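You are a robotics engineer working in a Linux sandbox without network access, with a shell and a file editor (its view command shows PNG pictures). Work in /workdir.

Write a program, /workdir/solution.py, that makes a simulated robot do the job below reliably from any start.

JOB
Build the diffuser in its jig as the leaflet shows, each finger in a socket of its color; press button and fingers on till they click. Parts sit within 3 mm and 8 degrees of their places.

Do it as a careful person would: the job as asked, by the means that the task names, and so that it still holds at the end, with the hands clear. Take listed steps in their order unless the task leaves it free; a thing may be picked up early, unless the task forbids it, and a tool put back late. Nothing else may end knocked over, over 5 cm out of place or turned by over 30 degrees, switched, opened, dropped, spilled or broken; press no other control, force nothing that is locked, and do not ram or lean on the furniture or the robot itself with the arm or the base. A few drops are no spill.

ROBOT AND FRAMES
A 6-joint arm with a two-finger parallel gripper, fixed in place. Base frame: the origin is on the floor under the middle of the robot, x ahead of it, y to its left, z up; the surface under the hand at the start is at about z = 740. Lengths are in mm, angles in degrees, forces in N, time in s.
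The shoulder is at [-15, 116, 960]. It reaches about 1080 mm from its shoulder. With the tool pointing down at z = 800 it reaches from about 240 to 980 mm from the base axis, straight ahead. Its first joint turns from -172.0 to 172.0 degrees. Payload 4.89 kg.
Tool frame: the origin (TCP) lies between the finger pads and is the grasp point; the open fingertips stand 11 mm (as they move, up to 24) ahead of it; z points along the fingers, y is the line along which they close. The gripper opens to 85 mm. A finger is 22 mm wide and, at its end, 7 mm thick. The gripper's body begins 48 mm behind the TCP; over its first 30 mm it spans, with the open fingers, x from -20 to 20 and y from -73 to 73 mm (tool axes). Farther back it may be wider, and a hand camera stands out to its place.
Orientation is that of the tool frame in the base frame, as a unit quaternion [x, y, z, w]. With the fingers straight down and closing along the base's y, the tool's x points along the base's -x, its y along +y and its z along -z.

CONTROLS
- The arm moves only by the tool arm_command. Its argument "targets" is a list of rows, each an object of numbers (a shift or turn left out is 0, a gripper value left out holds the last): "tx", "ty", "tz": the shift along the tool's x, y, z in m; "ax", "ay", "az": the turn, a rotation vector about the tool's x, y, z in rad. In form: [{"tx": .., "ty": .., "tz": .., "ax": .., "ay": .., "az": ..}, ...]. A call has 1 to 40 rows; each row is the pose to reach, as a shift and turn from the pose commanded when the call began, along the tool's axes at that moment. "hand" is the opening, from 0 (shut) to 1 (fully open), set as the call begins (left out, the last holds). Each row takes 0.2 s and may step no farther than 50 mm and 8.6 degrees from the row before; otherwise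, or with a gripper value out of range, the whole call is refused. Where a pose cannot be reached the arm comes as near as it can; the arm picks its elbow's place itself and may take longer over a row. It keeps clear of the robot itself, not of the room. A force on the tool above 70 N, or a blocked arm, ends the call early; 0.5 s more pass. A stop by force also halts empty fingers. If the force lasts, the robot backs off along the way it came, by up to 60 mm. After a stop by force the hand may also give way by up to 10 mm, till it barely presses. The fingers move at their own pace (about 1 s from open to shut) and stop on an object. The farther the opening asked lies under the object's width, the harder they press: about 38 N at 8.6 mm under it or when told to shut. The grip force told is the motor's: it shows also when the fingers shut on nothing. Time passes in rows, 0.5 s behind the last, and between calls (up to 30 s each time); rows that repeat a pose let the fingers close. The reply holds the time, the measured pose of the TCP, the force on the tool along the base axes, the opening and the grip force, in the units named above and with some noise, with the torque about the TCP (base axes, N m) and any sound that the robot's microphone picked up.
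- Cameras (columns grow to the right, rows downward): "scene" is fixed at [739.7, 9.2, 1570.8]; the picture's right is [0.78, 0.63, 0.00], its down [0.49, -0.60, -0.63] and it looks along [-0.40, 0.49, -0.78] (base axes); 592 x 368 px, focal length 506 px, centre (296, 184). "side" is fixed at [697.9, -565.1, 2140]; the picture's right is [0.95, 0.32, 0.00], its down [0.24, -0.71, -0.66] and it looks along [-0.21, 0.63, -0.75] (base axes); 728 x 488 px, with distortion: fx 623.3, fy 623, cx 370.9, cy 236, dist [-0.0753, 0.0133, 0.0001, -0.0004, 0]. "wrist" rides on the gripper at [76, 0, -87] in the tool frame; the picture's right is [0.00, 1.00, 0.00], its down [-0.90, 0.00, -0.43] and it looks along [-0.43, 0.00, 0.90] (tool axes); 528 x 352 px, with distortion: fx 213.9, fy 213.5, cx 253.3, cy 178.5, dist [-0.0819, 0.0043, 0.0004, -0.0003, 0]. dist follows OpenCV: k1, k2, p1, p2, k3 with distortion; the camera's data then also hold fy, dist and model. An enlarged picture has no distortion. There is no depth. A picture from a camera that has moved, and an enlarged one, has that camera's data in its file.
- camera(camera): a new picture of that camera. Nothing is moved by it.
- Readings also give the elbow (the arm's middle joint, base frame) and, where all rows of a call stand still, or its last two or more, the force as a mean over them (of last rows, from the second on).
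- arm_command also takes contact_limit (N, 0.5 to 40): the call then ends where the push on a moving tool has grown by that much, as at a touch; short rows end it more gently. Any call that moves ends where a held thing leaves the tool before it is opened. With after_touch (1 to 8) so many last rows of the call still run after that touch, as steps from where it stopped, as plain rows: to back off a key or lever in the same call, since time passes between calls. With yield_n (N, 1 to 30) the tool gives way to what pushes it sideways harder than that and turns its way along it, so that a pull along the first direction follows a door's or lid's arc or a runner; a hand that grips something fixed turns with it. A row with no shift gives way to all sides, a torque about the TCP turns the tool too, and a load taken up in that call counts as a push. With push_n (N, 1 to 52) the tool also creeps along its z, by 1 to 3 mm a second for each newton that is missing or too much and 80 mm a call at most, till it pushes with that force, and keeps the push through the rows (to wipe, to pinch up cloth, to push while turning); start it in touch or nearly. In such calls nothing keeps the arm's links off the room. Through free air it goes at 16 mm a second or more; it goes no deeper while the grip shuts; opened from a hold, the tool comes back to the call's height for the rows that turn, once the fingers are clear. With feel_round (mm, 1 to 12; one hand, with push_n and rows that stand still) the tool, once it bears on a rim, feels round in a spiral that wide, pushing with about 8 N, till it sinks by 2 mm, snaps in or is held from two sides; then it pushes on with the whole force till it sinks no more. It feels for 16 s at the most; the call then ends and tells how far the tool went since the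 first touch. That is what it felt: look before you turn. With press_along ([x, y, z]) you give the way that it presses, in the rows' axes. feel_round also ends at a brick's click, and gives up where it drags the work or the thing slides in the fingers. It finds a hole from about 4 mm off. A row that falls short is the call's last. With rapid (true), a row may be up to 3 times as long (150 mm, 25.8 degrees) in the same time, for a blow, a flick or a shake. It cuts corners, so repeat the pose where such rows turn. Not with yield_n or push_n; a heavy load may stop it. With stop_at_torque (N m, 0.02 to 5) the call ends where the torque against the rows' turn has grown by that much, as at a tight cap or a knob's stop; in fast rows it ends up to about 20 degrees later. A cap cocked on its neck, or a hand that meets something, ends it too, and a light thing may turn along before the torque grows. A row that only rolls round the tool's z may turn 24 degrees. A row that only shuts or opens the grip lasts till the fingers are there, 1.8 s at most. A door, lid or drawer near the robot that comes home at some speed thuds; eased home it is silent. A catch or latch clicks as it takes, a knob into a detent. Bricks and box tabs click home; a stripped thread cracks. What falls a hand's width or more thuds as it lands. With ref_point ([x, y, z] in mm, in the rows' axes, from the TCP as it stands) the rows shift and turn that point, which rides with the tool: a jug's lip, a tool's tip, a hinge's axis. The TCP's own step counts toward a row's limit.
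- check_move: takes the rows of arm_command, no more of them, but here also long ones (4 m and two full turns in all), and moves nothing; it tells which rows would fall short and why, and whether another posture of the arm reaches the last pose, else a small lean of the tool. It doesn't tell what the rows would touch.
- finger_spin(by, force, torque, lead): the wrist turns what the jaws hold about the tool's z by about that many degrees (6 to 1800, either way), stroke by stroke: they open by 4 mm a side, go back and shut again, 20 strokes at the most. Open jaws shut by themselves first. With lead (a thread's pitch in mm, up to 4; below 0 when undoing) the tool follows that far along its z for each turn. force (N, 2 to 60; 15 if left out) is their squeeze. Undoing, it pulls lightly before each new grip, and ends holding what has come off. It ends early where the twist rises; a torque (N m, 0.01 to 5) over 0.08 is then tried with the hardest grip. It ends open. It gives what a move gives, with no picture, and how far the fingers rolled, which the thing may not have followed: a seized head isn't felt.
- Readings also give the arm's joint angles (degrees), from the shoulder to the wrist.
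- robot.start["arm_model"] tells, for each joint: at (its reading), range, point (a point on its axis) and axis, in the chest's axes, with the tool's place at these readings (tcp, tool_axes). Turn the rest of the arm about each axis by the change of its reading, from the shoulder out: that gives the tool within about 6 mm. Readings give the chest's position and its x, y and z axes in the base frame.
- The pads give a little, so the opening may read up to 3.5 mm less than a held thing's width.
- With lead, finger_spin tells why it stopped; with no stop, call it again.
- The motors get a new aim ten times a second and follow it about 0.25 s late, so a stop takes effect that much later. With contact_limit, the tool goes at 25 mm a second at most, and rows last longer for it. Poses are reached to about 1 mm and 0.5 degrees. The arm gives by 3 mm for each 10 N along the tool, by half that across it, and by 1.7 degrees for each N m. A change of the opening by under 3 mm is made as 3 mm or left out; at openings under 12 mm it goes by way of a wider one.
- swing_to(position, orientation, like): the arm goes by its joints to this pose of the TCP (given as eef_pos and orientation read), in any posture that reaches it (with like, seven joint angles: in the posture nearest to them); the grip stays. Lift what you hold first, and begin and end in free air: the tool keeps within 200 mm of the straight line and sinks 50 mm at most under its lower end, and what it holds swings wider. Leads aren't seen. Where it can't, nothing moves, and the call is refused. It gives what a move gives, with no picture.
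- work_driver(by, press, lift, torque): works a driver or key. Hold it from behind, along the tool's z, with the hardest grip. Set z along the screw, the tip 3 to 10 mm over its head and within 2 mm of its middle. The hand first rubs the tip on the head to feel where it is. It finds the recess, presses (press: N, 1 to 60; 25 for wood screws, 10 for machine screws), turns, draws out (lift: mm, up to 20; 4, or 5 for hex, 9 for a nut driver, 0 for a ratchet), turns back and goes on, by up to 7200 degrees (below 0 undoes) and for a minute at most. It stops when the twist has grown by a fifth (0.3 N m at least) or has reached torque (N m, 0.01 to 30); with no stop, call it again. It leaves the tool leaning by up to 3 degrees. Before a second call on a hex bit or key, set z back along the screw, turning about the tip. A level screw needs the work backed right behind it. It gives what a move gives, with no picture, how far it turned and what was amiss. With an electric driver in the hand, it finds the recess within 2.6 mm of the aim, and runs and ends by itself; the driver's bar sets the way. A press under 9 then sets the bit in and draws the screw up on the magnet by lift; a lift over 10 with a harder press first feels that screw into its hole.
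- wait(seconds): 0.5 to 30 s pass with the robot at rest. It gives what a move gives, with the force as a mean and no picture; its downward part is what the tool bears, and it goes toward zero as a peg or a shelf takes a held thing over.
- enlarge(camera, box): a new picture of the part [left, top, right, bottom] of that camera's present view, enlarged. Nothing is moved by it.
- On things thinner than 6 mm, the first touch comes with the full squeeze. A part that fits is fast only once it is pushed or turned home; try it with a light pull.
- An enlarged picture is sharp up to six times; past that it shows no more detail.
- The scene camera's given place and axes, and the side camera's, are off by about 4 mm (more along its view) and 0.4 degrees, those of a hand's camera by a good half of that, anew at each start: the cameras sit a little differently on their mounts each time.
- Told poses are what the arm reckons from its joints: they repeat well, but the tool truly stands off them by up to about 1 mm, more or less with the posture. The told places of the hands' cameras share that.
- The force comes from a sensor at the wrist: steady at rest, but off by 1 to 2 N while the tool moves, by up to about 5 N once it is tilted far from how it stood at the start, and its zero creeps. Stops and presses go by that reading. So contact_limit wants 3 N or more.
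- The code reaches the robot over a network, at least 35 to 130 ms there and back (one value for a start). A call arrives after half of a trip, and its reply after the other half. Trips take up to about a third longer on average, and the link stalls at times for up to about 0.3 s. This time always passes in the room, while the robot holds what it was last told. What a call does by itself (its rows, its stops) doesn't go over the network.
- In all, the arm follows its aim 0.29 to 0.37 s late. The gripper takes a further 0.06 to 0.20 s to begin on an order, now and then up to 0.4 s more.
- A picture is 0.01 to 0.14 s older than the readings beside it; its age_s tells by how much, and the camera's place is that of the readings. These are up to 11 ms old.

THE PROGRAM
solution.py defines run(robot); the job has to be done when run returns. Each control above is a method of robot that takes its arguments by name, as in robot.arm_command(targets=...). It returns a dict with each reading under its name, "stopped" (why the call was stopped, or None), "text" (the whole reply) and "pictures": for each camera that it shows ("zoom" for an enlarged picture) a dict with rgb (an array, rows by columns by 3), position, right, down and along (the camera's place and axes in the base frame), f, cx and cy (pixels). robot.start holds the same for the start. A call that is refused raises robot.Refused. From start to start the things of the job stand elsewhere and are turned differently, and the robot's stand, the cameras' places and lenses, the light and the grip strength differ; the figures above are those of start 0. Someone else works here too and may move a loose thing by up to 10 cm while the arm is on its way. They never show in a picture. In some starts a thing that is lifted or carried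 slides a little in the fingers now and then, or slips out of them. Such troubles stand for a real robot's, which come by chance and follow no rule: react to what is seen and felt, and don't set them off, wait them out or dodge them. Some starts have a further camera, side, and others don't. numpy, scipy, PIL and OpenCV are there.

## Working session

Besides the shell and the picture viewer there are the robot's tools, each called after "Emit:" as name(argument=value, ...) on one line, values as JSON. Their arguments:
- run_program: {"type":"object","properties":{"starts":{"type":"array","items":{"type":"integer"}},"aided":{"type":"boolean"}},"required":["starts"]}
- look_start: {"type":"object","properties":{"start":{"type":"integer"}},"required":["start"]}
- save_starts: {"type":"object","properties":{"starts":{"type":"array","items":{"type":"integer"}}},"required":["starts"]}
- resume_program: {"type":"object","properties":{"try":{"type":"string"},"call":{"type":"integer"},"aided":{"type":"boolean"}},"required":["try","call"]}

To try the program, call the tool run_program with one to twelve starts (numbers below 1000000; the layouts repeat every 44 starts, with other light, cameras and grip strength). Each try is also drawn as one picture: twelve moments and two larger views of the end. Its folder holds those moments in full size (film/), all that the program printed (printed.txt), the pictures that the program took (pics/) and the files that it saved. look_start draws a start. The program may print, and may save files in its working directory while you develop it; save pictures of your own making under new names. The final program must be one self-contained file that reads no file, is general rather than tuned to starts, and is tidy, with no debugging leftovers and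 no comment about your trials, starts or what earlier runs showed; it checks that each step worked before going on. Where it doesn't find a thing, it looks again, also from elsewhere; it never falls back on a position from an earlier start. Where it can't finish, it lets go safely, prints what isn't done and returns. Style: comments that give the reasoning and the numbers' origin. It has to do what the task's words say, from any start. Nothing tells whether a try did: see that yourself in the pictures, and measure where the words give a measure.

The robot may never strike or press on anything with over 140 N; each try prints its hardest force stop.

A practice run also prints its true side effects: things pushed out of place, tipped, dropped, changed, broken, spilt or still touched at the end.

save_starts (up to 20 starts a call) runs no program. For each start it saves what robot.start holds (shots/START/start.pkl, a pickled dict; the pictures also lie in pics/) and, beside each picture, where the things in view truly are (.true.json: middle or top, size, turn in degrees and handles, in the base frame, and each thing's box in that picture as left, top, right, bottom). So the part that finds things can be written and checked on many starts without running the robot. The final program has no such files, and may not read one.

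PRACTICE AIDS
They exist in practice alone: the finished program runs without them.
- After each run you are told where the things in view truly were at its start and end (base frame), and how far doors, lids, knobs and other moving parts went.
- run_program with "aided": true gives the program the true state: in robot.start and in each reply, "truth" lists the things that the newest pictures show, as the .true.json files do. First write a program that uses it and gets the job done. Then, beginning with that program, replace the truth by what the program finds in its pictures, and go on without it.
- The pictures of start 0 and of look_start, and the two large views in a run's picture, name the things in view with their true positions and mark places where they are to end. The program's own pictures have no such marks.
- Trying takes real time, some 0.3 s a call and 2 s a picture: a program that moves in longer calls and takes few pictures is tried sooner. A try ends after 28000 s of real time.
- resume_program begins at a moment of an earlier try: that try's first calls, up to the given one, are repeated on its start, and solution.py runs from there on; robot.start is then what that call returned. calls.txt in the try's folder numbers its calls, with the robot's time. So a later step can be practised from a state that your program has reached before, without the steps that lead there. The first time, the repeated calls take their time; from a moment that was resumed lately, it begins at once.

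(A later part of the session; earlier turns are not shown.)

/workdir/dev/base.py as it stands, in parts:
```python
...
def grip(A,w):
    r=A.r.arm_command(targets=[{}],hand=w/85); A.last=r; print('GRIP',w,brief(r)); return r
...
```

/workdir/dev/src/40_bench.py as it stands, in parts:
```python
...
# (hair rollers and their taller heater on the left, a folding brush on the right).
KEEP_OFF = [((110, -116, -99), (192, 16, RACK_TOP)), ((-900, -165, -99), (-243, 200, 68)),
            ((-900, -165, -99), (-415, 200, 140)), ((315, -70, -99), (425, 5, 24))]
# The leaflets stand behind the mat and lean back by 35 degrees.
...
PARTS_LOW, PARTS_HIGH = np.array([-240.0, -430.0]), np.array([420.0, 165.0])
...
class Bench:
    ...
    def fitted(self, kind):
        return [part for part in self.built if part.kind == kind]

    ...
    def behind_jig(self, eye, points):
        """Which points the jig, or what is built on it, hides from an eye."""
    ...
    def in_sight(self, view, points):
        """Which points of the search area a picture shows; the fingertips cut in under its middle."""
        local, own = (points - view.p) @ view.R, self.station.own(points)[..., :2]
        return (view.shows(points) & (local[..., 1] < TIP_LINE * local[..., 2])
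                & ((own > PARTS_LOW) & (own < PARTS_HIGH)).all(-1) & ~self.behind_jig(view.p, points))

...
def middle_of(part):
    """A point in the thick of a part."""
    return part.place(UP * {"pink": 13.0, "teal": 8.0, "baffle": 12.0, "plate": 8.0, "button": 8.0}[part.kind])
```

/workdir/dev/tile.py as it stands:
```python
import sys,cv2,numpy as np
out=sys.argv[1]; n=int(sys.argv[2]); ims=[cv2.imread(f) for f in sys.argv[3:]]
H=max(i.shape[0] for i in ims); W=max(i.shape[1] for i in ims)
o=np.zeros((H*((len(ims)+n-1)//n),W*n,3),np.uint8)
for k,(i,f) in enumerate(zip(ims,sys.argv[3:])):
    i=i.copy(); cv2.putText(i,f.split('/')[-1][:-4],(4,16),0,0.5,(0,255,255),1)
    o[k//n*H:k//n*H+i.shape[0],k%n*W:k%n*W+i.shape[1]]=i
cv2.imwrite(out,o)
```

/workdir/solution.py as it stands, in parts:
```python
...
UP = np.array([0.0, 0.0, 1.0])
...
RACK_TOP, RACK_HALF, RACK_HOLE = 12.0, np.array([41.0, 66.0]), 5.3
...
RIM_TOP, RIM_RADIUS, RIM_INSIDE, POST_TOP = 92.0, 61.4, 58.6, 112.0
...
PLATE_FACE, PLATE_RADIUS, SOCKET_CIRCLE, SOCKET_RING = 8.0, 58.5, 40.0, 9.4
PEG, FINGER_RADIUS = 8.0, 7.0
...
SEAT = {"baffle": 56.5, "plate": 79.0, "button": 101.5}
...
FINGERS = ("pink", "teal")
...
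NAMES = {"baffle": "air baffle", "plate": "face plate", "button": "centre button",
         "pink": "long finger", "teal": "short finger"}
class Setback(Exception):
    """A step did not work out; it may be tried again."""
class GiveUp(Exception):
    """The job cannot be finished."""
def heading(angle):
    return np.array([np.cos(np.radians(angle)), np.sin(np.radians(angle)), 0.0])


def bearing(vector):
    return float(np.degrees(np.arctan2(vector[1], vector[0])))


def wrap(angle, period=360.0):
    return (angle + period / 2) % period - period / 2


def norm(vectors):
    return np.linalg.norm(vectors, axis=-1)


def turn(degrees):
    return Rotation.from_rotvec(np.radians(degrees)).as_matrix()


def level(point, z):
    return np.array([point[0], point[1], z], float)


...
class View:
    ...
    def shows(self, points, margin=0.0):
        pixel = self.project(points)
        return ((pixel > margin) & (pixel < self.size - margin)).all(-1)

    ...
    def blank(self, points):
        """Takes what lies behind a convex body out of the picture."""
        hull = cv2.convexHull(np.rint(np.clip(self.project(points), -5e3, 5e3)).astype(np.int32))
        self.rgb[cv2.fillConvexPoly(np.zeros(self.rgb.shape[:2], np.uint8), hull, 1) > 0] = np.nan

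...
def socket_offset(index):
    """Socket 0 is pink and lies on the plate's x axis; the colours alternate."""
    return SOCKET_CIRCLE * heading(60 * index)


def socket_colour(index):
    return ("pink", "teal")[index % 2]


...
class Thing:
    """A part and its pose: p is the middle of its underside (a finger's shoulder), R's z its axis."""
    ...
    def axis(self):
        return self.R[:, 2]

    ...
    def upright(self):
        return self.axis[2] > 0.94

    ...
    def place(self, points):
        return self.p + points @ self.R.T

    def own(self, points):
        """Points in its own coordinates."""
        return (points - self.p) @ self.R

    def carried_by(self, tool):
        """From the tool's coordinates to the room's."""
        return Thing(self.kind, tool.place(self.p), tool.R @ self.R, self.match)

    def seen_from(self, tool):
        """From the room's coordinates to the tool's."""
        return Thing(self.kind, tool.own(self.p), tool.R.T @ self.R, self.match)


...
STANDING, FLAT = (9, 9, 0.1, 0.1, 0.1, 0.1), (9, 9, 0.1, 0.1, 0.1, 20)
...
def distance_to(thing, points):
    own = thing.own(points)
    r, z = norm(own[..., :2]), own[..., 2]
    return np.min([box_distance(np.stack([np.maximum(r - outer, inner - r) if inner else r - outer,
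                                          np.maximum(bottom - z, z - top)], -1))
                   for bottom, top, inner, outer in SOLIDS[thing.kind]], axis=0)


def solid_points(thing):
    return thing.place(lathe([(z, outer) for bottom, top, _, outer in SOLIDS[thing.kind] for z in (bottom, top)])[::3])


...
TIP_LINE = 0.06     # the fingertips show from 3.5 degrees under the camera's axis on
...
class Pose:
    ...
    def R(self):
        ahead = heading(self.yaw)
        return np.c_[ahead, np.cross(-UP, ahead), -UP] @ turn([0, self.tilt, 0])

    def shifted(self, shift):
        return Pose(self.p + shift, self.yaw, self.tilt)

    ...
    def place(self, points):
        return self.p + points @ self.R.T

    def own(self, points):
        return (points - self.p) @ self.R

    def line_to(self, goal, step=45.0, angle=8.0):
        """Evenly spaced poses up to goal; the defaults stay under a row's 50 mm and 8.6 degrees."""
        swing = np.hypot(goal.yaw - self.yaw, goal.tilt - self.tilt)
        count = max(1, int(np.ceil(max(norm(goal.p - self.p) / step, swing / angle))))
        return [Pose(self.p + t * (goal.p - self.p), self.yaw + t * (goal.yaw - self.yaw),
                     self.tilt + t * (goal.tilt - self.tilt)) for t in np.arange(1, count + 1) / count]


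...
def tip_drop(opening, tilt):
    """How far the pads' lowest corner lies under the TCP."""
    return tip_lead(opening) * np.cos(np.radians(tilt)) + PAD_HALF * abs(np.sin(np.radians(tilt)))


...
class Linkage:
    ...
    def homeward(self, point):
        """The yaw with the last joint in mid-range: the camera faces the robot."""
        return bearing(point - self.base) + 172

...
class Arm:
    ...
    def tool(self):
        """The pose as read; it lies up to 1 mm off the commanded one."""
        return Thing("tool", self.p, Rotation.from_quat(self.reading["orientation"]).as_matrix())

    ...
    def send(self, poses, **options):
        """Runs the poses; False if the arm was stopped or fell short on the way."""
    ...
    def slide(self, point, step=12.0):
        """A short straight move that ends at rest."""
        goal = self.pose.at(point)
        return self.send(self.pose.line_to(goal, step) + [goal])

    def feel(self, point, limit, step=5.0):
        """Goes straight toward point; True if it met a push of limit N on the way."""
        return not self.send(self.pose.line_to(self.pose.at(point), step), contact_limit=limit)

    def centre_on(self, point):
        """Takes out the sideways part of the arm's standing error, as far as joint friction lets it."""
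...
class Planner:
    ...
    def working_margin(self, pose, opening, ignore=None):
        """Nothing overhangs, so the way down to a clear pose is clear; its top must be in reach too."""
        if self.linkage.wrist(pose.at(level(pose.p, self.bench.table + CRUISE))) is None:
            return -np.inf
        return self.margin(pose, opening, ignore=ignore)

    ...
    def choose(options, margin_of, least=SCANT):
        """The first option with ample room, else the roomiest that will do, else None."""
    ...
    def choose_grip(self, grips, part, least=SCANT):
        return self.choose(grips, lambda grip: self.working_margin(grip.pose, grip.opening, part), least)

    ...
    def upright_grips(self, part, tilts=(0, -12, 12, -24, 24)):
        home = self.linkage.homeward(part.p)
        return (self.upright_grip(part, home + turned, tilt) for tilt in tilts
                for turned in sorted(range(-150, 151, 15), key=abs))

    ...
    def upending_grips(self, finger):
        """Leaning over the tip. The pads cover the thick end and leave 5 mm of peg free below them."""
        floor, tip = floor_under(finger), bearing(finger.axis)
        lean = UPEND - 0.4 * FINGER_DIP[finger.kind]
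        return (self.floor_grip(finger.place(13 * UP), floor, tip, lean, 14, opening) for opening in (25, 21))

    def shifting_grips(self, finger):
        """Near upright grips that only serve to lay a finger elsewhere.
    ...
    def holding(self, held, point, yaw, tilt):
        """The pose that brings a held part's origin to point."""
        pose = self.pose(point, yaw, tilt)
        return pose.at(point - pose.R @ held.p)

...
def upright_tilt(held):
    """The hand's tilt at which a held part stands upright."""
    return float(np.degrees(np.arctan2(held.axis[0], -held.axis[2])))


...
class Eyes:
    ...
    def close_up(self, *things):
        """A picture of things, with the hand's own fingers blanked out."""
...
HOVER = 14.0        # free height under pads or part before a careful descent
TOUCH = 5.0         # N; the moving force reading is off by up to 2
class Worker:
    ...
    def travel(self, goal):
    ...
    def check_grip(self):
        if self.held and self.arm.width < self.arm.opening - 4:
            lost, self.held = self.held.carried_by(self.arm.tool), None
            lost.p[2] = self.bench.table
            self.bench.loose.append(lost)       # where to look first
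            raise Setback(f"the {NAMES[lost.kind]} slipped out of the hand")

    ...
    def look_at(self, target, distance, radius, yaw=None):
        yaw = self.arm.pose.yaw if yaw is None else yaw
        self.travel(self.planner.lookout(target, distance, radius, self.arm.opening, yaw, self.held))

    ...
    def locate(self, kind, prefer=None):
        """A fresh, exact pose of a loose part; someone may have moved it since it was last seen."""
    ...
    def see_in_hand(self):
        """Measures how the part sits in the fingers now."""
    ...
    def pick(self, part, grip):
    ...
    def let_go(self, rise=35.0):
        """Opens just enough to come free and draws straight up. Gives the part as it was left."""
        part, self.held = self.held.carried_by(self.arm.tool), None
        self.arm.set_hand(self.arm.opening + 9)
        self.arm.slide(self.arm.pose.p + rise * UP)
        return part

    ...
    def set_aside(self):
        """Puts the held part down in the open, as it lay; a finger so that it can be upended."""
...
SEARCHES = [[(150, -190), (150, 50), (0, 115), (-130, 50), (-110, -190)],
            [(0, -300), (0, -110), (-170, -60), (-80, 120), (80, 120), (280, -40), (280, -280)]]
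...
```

```bash
cd /workdir/runs; ls 009_start2/pics; python3 ../dev/tile.py /workdir/dev/m.png 3 $(ls 009_start2/pics/*zoom.png | tail -13 | sed -n '1p;3p;4p;5p;9,13p') $(ls 009_start11/pics/*zoom.png | tail -4 | head -3)
```

```text
000_scene.json
000_scene.png
000_side.json
000_side.png
000_wrist.json
000_wrist.png
002_zoom.json
002_zoom.png
005_zoom.json
005_zoom.png
007_zoom.json
007_zoom.png
009_zoom.json
009_zoom.png
012_zoom.json
012_zoom.png
014_zoom.json
014_zoom.png
017_zoom.json
017_zoom.png
019_zoom.json
019_zoom.png
022_zoom.json
022_zoom.png
024_zoom.json
024_zoom.png
027_zoom.json
027_zoom.png
029_zoom.json
029_zoom.png
032_zoom.json
032_zoom.png
```

View /workdir/dev/m.png

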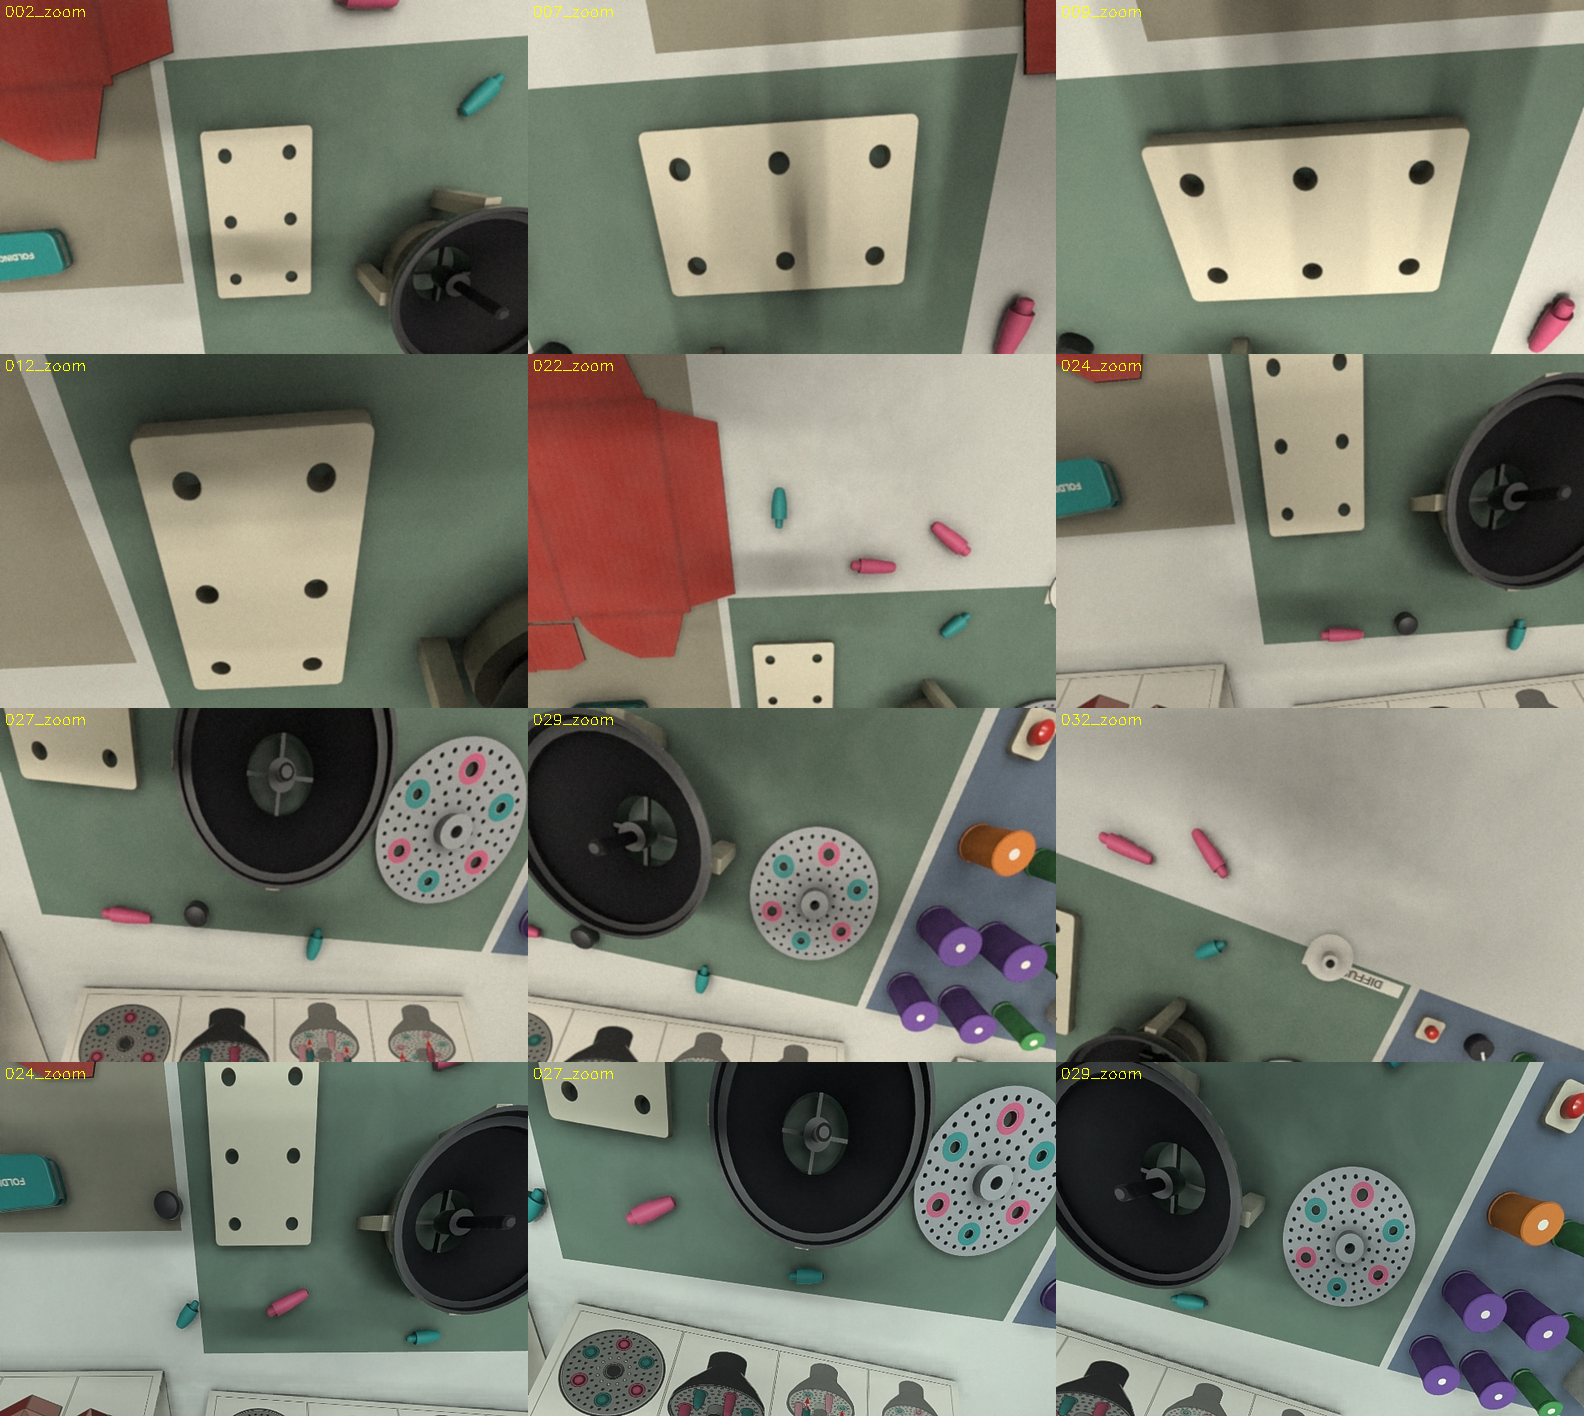

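```bash
cd /workdir/dev; python3 - <<'E'
p='src/40_bench.py'; s=open(p).read()
s=s.replace('''KEEP_OFF = [((110, -116, -99), (192, 16, RACK_TOP)), ((-900, -165, -99), (-243, 200, 68)),
            ((-900, -165, -99), (-415, 200, 140)), ((315, -70, -99), (425, 5, 24))]''','''BRUSH = np.array([(315, -70, -99), (425, 5, 24)])
KEEP_OFF = [((110, -116, -99), (192, 16, RACK_TOP)), ((-900, -165, -99), (-243, 200, 68)),
            ((-900, -165, -99), (-415, 200, 140)), BRUSH]''')
s=s.replace('''        return (view.shows(points) & (local[..., 1] < TIP_LINE * local[..., 2])
                & ((own > PARTS_LOW) & (own < PARTS_HIGH)).all(-1) & ~self.behind_jig(view.p, points))''','''        on_brush = ((own > BRUSH[0, :2] - 10) & (own < BRUSH[1, :2] + 10)).all(-1)      # it is teal, too
        return (view.shows(points) & (local[..., 1] < TIP_LINE * local[..., 2]) & ~on_brush
                & ((own > PARTS_LOW) & (own < PARTS_HIGH)).all(-1) & ~self.behind_jig(view.p, points))''')
open(p,'w').write(s)
E
cat > src/80_job.py <<'E'


# ------------------------------------------------------------------ the job

PRESS = 26.0        # N; button and fingers click home at under 20
# Where to try next if a part meets the rim of its hole: along the pads first, since they
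# fix the other direction. The chamfers take in 1.5 mm to each side.
TRIALS = [(0, 0), (2, 0), (-2, 0), (0, 2), (0, -2), (4, 0), (-4, 0)]


class Job(Worker):
    """The leaflet's steps."""

    def __init__(self, robot):
        super().__init__(robot)
        self.to_do = [(self.fit_on_post, kind, NAMES[kind]) for kind in ("baffle", "plate", "button")]
        self.to_do += [(self.fit_finger, socket, NAMES[socket_colour(socket)]) for socket in (0, 2, 4, 1, 3, 5)]

    def build(self):
        self.persist(self.find_station)
        self.persist(self.survey, SEARCHES[0])
        self.persist(self.look_into_bowl)
        while self.to_do:
            step, which, name = self.to_do[0]
            self.persist(step, which)
            print(f"{name} fitted")
            self.to_do.pop(0)

    def persist(self, step, *arguments):
        for _ in range(8):
            try:
                self.put_back()
                return step(*arguments)
            except Setback as setback:
                print(f"trying again: {setback}")
        raise GiveUp("a step failed eight times")

    def put_back(self):
        """Frees the hand: a finger taken from the rack goes back there, all else on the bench."""
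        if self.held and self.held.kind in FINGERS and self.held.carried_by(self.grip.pose).upright:
            self.stand_in_rack()
        elif self.held:
            self.set_aside()

    def withdraw(self):
        self.put_back()
        front = self.bench.station.place(np.array([0.0, -230.0, 280.0]))
        self.travel(self.planner.pose(front, self.arm.pose.yaw))

    # -- mating

    def push_in(self, aim, clicks):
        """Lowers the held part to aim, giving way to side loads, as the bowl is loose in its jig."""
        arm, unloaded = self.arm, self.arm.force
        arm.clicked = False
        for _ in range(4):
            touched = arm.feel(aim.p - 3 * UP, TOUCH, 4)
            self.check_grip()
            sideways = level(arm.force - unloaded, 0)
            if not touched or norm(sideways) < 2.5:
                break
            arm.slide(arm.pose.p + 0.15 * sideways)     # the arm gives 0.15 mm a newton across the tool
        if clicks:
            arm.feel(level(arm.pose.p, aim.p[2] - 20), PRESS, 1.5)
            self.check_grip()
            return arm.clicked
        if arm.p[2] > aim.p[2] + 2:
            arm.feel(level(arm.pose.p, aim.p[2] - 6), 2 * TOUCH, 3)
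        return arm.p[2] < aim.p[2] + 6

    def mate(self, point, yaws, entry, enter):
        """Brings the held part's origin to point, upright.

        yaws gives the hand's possible headings. The part first meets its mate
        entry mm higher; enter does the last stretch and tells whether it went in.
        """
        def plan():
            poses = (self.planner.holding(self.held, point, yaw, upright_tilt(self.held)) for yaw in yaws())
            pose = self.planner.choose(poses, lambda pose: self.planner.working_margin(
                pose.shifted(PEG * UP), self.arm.opening + 9, self.bench.bowl if entry > 30 else None))
            if pose is None:
                raise Setback(f"there is no room to fit the {NAMES[self.held.kind]}")
            return pose

        self.travel(plan().shifted((entry + HOVER) * UP))
        self.see_in_hand()
        pose = plan()
        if self.held.carried_by(pose).axis[2] < np.cos(np.radians(5)):
            raise Setback(f"the {NAMES[self.held.kind]} has turned in the fingers")
        for along, across in TRIALS:
            aim = pose.shifted(along * heading(pose.yaw) + across * heading(pose.yaw + 90))
            ready = aim.shifted((entry + 4) * UP)
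            self.arm.send(self.arm.pose.line_to(ready, 8) + [ready] * 2)
            self.arm.centre_on(aim.p)
            self.check_grip()
            if enter(aim):
                return
            self.arm.slide(level(self.arm.pose.p, ready.p[2]))
        self.arm.slide(self.arm.pose.p + HOVER * UP)
        raise Setback(f"the {NAMES[self.held.kind]} did not go in")

    def yaws_near_home(self, angles):
        home = self.arm.linkage.homeward(self.bench.bowl.p)
        return sorted(angles, key=lambda angle: abs(wrap(angle - home)))

    # -- checking

    def look_into_bowl(self, yaw=None, part=None):
        """Measures bowl and plate anew. Gives the part as seen at its place, if one is named."""
        bench = self.bench
        self.look_at(bench.bowl.p + RIM_TOP * UP, 190, 50, yaw)
        view = self.eyes.close_up(Thing("plate", bench.bowl.p + RIM_TOP * UP, np.eye(3)))
        seen = part and track([view], part, (2, 2, 0.1, 0.1, 0.1, 0.1) if part.kind in FINGERS + ("button",)
                              else (3, 3, 9, 3, 3, 9))
        for finger in bench.fitted("pink") + bench.fitted("teal"):
            view.blank(solid_points(finger))
        bowl = track([view], bench.bowl, STANDING)
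        if bowl.match < 0.4:
            raise GiveUp("the bowl is not upright in its jig")
        bench.bowl = bowl
        for plate in bench.fitted("plate"):
            now = track([view], plate, (3, 3, 0.5, 0.1, 0.1, 6))
            if now.match < 0.4:
                raise GiveUp("the face plate is not at its place")
            for riding in bench.built[1:]:
                moved = riding.seen_from(plate).carried_by(now) if riding is not plate else None
                if moved:
                    riding.p, riding.R = moved.p, moved.R
            plate.p, plate.R = now.p, now.R
        return seen

    def confirm(self, home):
        """Checks by eye that a part is within the task's 3 mm and 8 degrees of its place."""
        self.bench.built.append(home)       # an obstacle from now on
        seen = self.look_into_bowl(part=home)
        turned = wrap(bearing(seen.R[:, 0]) - bearing(home.R[:, 0]), 120) if home.kind == "plate" else 0
        if seen.match < 0.4 or norm(seen.p - home.p) > 3 or seen.axis[2] < np.cos(np.radians(8)) or abs(turned) > 8:
            self.bench.built.remove(home)
            raise Setback(f"the {NAMES[home.kind]} is not at its place")

    # -- the steps

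    def fit_on_post(self, kind):
        """Baffle, plate and button are all taken by the hub and lowered over the post."""
        part = self.locate(kind)
        self.pick(part, self.planner.choose_grip(self.planner.upright_grips(part), part))
        # The leaflet's view from above has a pink socket toward the reader.
        home = Thing(kind, self.bench.bowl.p + SEAT[kind] * UP, self.bench.station.R @ turn(-90 * UP))

        def yaws():
            if kind != "plate":
                return self.yaws_near_home(self.arm.linkage.homeward(home.p) + np.arange(0, 360, 30))
            now = self.held.carried_by(self.arm.pose)
            first = self.arm.pose.yaw + bearing(home.R[:, 0]) - bearing(now.R[:, 0])
            return self.yaws_near_home(first + np.arange(0, 360, 120))

        self.mate(home.p, yaws, POST_TOP - SEAT[kind], lambda aim: self.push_in(aim, kind == "button"))
        self.let_go(POST_TOP - SEAT[kind] + 20)
        self.confirm(home)

    def fit_finger(self, socket):
        """Takes a finger of the socket's colour through as many stages as it needs."""
        planner = self.planner

        def upending(finger):
            return planner.choose_grip(planner.upending_grips(finger), finger, 5.0)

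        def shifting(finger):
            return planner.choose_grip(planner.shifting_grips(finger), finger)

        def effort(finger):
            return 0 if finger.upright else 1 if upending(finger) else 2 if shifting(finger) else 3

        for _ in range(6):
            finger = self.locate(socket_colour(socket), effort)
            if finger.upright:
                self.pick(finger, planner.choose_grip(planner.upright_grips(finger, (0,)), finger))
                return self.plug_in(socket)
            if upending(finger):
                self.pick(finger, upending(finger))
                self.stand_in_rack()
            else:
                self.pick(finger, shifting(finger))
                self.set_aside()
        raise Setback("the finger would not stand in the rack")

    def stand_in_rack(self):
        planner, arm = self.planner, self.arm
        tilt = upright_tilt(self.held)
        holes = [hole for hole in self.bench.holes
                 if all(distance_to(part, hole) > 30 for part in self.bench.loose if part.p[2] > hole[2] - 2)]
        options = ((hole, arm.pose.yaw + turned) for turned in sorted(range(-180, 180, 15), key=abs) for hole in holes)
        best = planner.choose(options, lambda option: planner.working_margin(
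            planner.holding(self.held, option[0] + 14 * UP, option[1], tilt), arm.opening + 9) - 6)
        if best is None:
            self.set_aside()
            raise Setback("there is no room at the rack")
        hole, yaw = best

        def enter(aim):
            """A leaning pad's corner meets the rack first; the finger drops the rest of the way."""
            corner = hole[2] - aim.p[2] + tip_drop(14, aim.tilt)
            arm.feel(aim.p - UP, TOUCH - 1.5, 2)
            self.check_grip()
            return arm.p[2] - aim.p[2] < min(max(corner, 0) + 2, PEG - 1.5)

        self.mate(hole, lambda: [yaw], PEG, enter)
        self.bench.loose.append(Thing(self.let_go(45).kind, hole, np.eye(3)))

    def plug_in(self, socket):
        plate = self.bench.fitted("plate")[0]
        # The pads close along the circle of sockets, where they pass between the neighbours.
        outward = bearing(plate.R @ socket_offset(socket))
        yaws = self.yaws_near_home([outward, outward + 180])
        self.look_into_bowl(self.planner.pose(plate.p, yaws[0]).yaw)
        home = Thing(self.held.kind, plate.place(socket_offset(socket) + PLATE_FACE * UP), plate.R)
        self.mate(home.p, lambda: yaws, PEG, lambda aim: self.push_in(aim, True))
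        self.let_go(45)
        self.confirm(home)


def run(robot):
    job = Job(robot)
    try:
        job.build()
    except (GiveUp, robot.Refused) as reason:
        print(f"Stopped: {reason}. Not fitted: {', '.join(name for _, _, name in job.to_do)}.")
    try:
        if job.bench:
            job.withdraw()
    except (Setback, GiveUp, robot.Refused) as reason:
        print(f"Could not withdraw: {reason}.")
E
cat > wrap.py <<'E'


# ---- development logging only
import pickle, builtins, traceback
np.set_printoptions(suppress=True, precision=2, linewidth=250)
_LOG = open('log.txt', 'w'); _S = {'n': 0, 'truth': [], 'job': None, 'pic': None}
def _log(*a):
    j = _S['job']; builtins.print(f"[{_S['n']:3d} {j.arm.reading['time'] if j else 0:6.1f}]", *a, file=_LOG, flush=True)
def print(*a):
    _log('PRINT', *a)
    if not str(a[0]).endswith('fitted'): builtins.print(_S['n'], *a)
class _Robot:
    def __init__(s, r): s.r = r; s.start = r.start; s.Refused = r.Refused
    def __getattr__(s, name):
        def call(**kw):
            r = getattr(s.r, name)(**kw); _S['n'] += 1
            if r.get('pictures'):
                _S['truth'] = r.get('truth', []); pic = list(r['pictures'].values())[0]; j = _S['job']
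                pickle.dump(dict(pic, rgb=cv2.imencode('.png', np.asarray(pic['rgb']))[1], tool=(j.arm.tool.p, j.arm.tool.R), width=j.arm.width, mount=j.eyes.mount, white=j.eyes.white, truth=_S['truth']), open(f"p{_S['n']:03d}.pkl", 'wb'))
            if name == 'arm_command':
                extra = [l[:110] for l in r['text'].splitlines() if l.split(':')[0] not in ('time', 'eef_pos', 'orientation', 'contact_force', 'mean force', 'moment', 'gripper_width', 'finger_force', 'joint angles', 'elbow', 'chest position', 'chest axes') and not l.startswith('joints allow')]
                if extra or len(kw) > 1: _log('    .', {k: round(v, 2) for k, v in kw.items() if k != 'targets'}, r['eef_pos'], 'F', r['contact_force'], 'w', r['gripper_width'], r['finger_force'], [e.split(':')[0] if 'changed by' in e else e for e in extra])
            return r
        return call
def _fmt(x):
    if isinstance(x, Thing): return f"<{x.kind} {x.p} ax{x.axis} x{bearing(x.R[:,0]):.0f} m{x.match:.2f}>"
    if isinstance(x, Pose): return f"P({x.p} {x.yaw:.0f} {x.tilt:.1f})"
    if isinstance(x, Grip): return f"G({_fmt(x.pose)} {x.width:.0f} {x.opening:.0f})"
    return '' if callable(x) else str(x)
_NAME = dict(NAMES, button='center button')
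def _truth(t):
    mid = t.place(UP * {'pink': 13.8, 'teal': 8.35, 'baffle': 12.5, 'plate': 11, 'button': 8.7, 'bowl': 56}[t.kind])
    c = [x for x in _S['truth'] if x['name'] == _NAME.get(t.kind, 'diffuser bowl')]
    if not c: return ''
    x = min(c, key=lambda x: norm(mid - x['centre'])); return f"true-own {(x['centre'] - mid).round(1)} tilt {x['tilt']} yaw {x['yaw']}"
def _wrap(cls, name, after=None):
    f = getattr(cls, name)
    def g(self, *a, **k):
        if not after: _log(name, *map(_fmt, a))
        r = f(self, *a, **k)
        if after: after(self, r, *a)
        return r
    setattr(cls, name, g)
for _n in ('pick', 'set_aside', 'survey', 'let_go'): _wrap(Worker, _n)
for _n in ('fit_on_post', 'fit_finger', 'stand_in_rack', 'plug_in', 'push_in'): _wrap(Job, _n)
_track = track
def track(views, guess, freedom, *a, **k):
    t = _track(views, guess, freedom, *a, **k)
    if guess.kind != 'hole': _log('  track', _fmt(t), 'd', guess.own(t.p).round(1), 'dax', (t.axis @ guess.R)[:2], _truth(t))
    return t
def _state(self, r, *a):
    b = self.bench; _log('  loose', [(p.kind, *b.station.own(middle_of(p))[:2].round().astype(int).tolist()) for p in b.loose])
    pickle.dump(dict(rack=(b.rack.p, b.rack.R), loose=[(p.kind, p.p, p.R) for p in b.loose], built=[(p.kind, p.p, p.R) for p in b.built]), open(f"s{_S['n']:03d}.pkl", 'wb'))
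_wrap(Worker, 'scan', _state)
_wrap(Eyes, 'calibrate', lambda s, r, *a: _log('calib', s.mount, _fmt(r[0]), r[1], s.white))
_wrap(Arm, 'centre_on', lambda s, r, p: _log('    centred', (s.p - p)[:2]))
_init = Job.__init__
def _init2(self, robot):
    _init(self, robot); _S['job'] = self
Job.__init__ = _init2
_run = run
def run(robot):
    try: _run(_Robot(robot))
    except Exception: builtins.print(traceback.format_exc()[-1200:])
E
cat > mk.sh <<'E'
#!/bin/sh
cd /workdir/dev; cat src/*.py $1 > ../solution.py; cd /tmp; python3 -m pyflakes /workdir/solution.py 2>/dev/null | head; python3 -c "exec(open('/workdir/solution.py').read())"; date
E
chmod +x mk.sh; ./mk.sh wrap.py
```

```text
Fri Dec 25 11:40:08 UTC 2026
```

Emit:
run_program(starts=[0], aided=true)

```text
start 0: the program ran to its end; ended at 291 s after 197 calls; force stops 0; side effects: none; picture: runs/010_start0/film.png
truly, at the start (base frame, mm): air baffle middle [319.0, 487.0, 752.0], turned -5.0 degrees; face plate middle [372.0, 697.0, 751.0], turned -56.0 degrees; center button middle [214.0, 464.0, 749.0], turned 72.0 degrees; long finger middle [660.0, 427.0, 747.0], turned 38.0 degrees; long finger middle [560.0, 633.0, 747.0], turned 38.0 degrees; long finger middle [575.0, 535.0, 747.0], turned -103.0 degrees; short finger middle [652.0, 538.0, 747.0], turned 92.0 degrees; short finger middle [311.0, 600.0, 747.0], turned 137.0 degrees; short finger middle [392.0, 390.0, 747.0], turned 75.0 degrees; red gift box lid flap middle [450.0, 222.0, 741.0], turned to -0.0 degrees (shut 90.0, open 0.0); diffuser bowl middle [456.0, 555.0, 796.0], turned -45.0 degrees
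truly, at the end (base frame, mm): air baffle middle [456.0, 555.0, 809.0], turned -18.0 degrees; face plate middle [456.0, 556.0, 830.0], turned -43.0 degrees; center button middle [456.0, 555.0, 850.0], turned 61.0 degrees; long finger middle [429.0, 526.0, 842.0], turned -48.0 degrees; long finger middle [560.0, 633.0, 747.0], turned 38.0 degrees; long finger middle [495.0, 547.0, 842.0], turned 36.0 degrees; short finger middle [652.0, 538.0, 747.0], turned 92.0 degrees; short finger middle [311.0, 600.0, 747.0], turned 137.0 degrees; short finger middle [392.0, 390.0, 747.0], turned 75.0 degrees; diffuser bowl middle [455.0, 555.0, 796.0], turned -44.0 degrees; red gift box lid flap middle [450.0, 222.0, 741.0], turned to -0.0 degrees (shut 90.0, open 0.0); lamp lens middle [179.0, 652.0, 753.0], turned -45.0 degrees; medium roller middle [229.0, 703.0, 771.0], turned -45.0 degrees; red gift box lid middle [510.0, 162.0, 741.0], turned to -0.0 degrees (shut 90.0, open 0.0); red gift box right lid wing middle [584.0, 240.0, 741.0], turned to 0.0 degrees (shut 90.0, open 0.0); heat dial middle [135.0, 695.0, 748.0], turned -5.0 degrees
truly, parts that move: red gift box lid flap turns from 90 (shut) to 0 (open) degrees: -0 at the start, -0 to -0 on the way, -0 at the end; red gift box right lid wing turns from 90 (shut) to 0 (open) degrees: 0 at the start, 0 to 0 on the way, 0 at the end; red gift box right back ear turns from 90 (shut) to 0 (open) degrees: 0 at the start, 0 to 0 on the way, 0 at the end; red gift box lid turns from 90 (shut) to 0 (open) degrees: -0 at the start, -0 to -0 on the way, -0 at the end; red gift box back wall turns from 90 (shut) to 0 (open) degrees: -0 at the start, -0 to -0 on the way, -0 at the end; red gift box left lid wing turns from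 90 (shut) to 0 (open) degrees: 0 at the start, 0 to 0 on the way, 0 at the end
175 trying again: there is no room to take the long finger
178 trying again: there is no room to take the long finger
181 trying again: there is no room to take the long finger
184 trying again: there is no room to take the long finger
187 trying again: there is no room to take the long finger
190 trying again: there is no room to take the long finger
193 trying again: there is no room to take the long finger
196 trying again: there is no room to take the long finger
196 Stopped: a step failed eight times. Not fitted: long finger, short finger, short finger, short finger.
```

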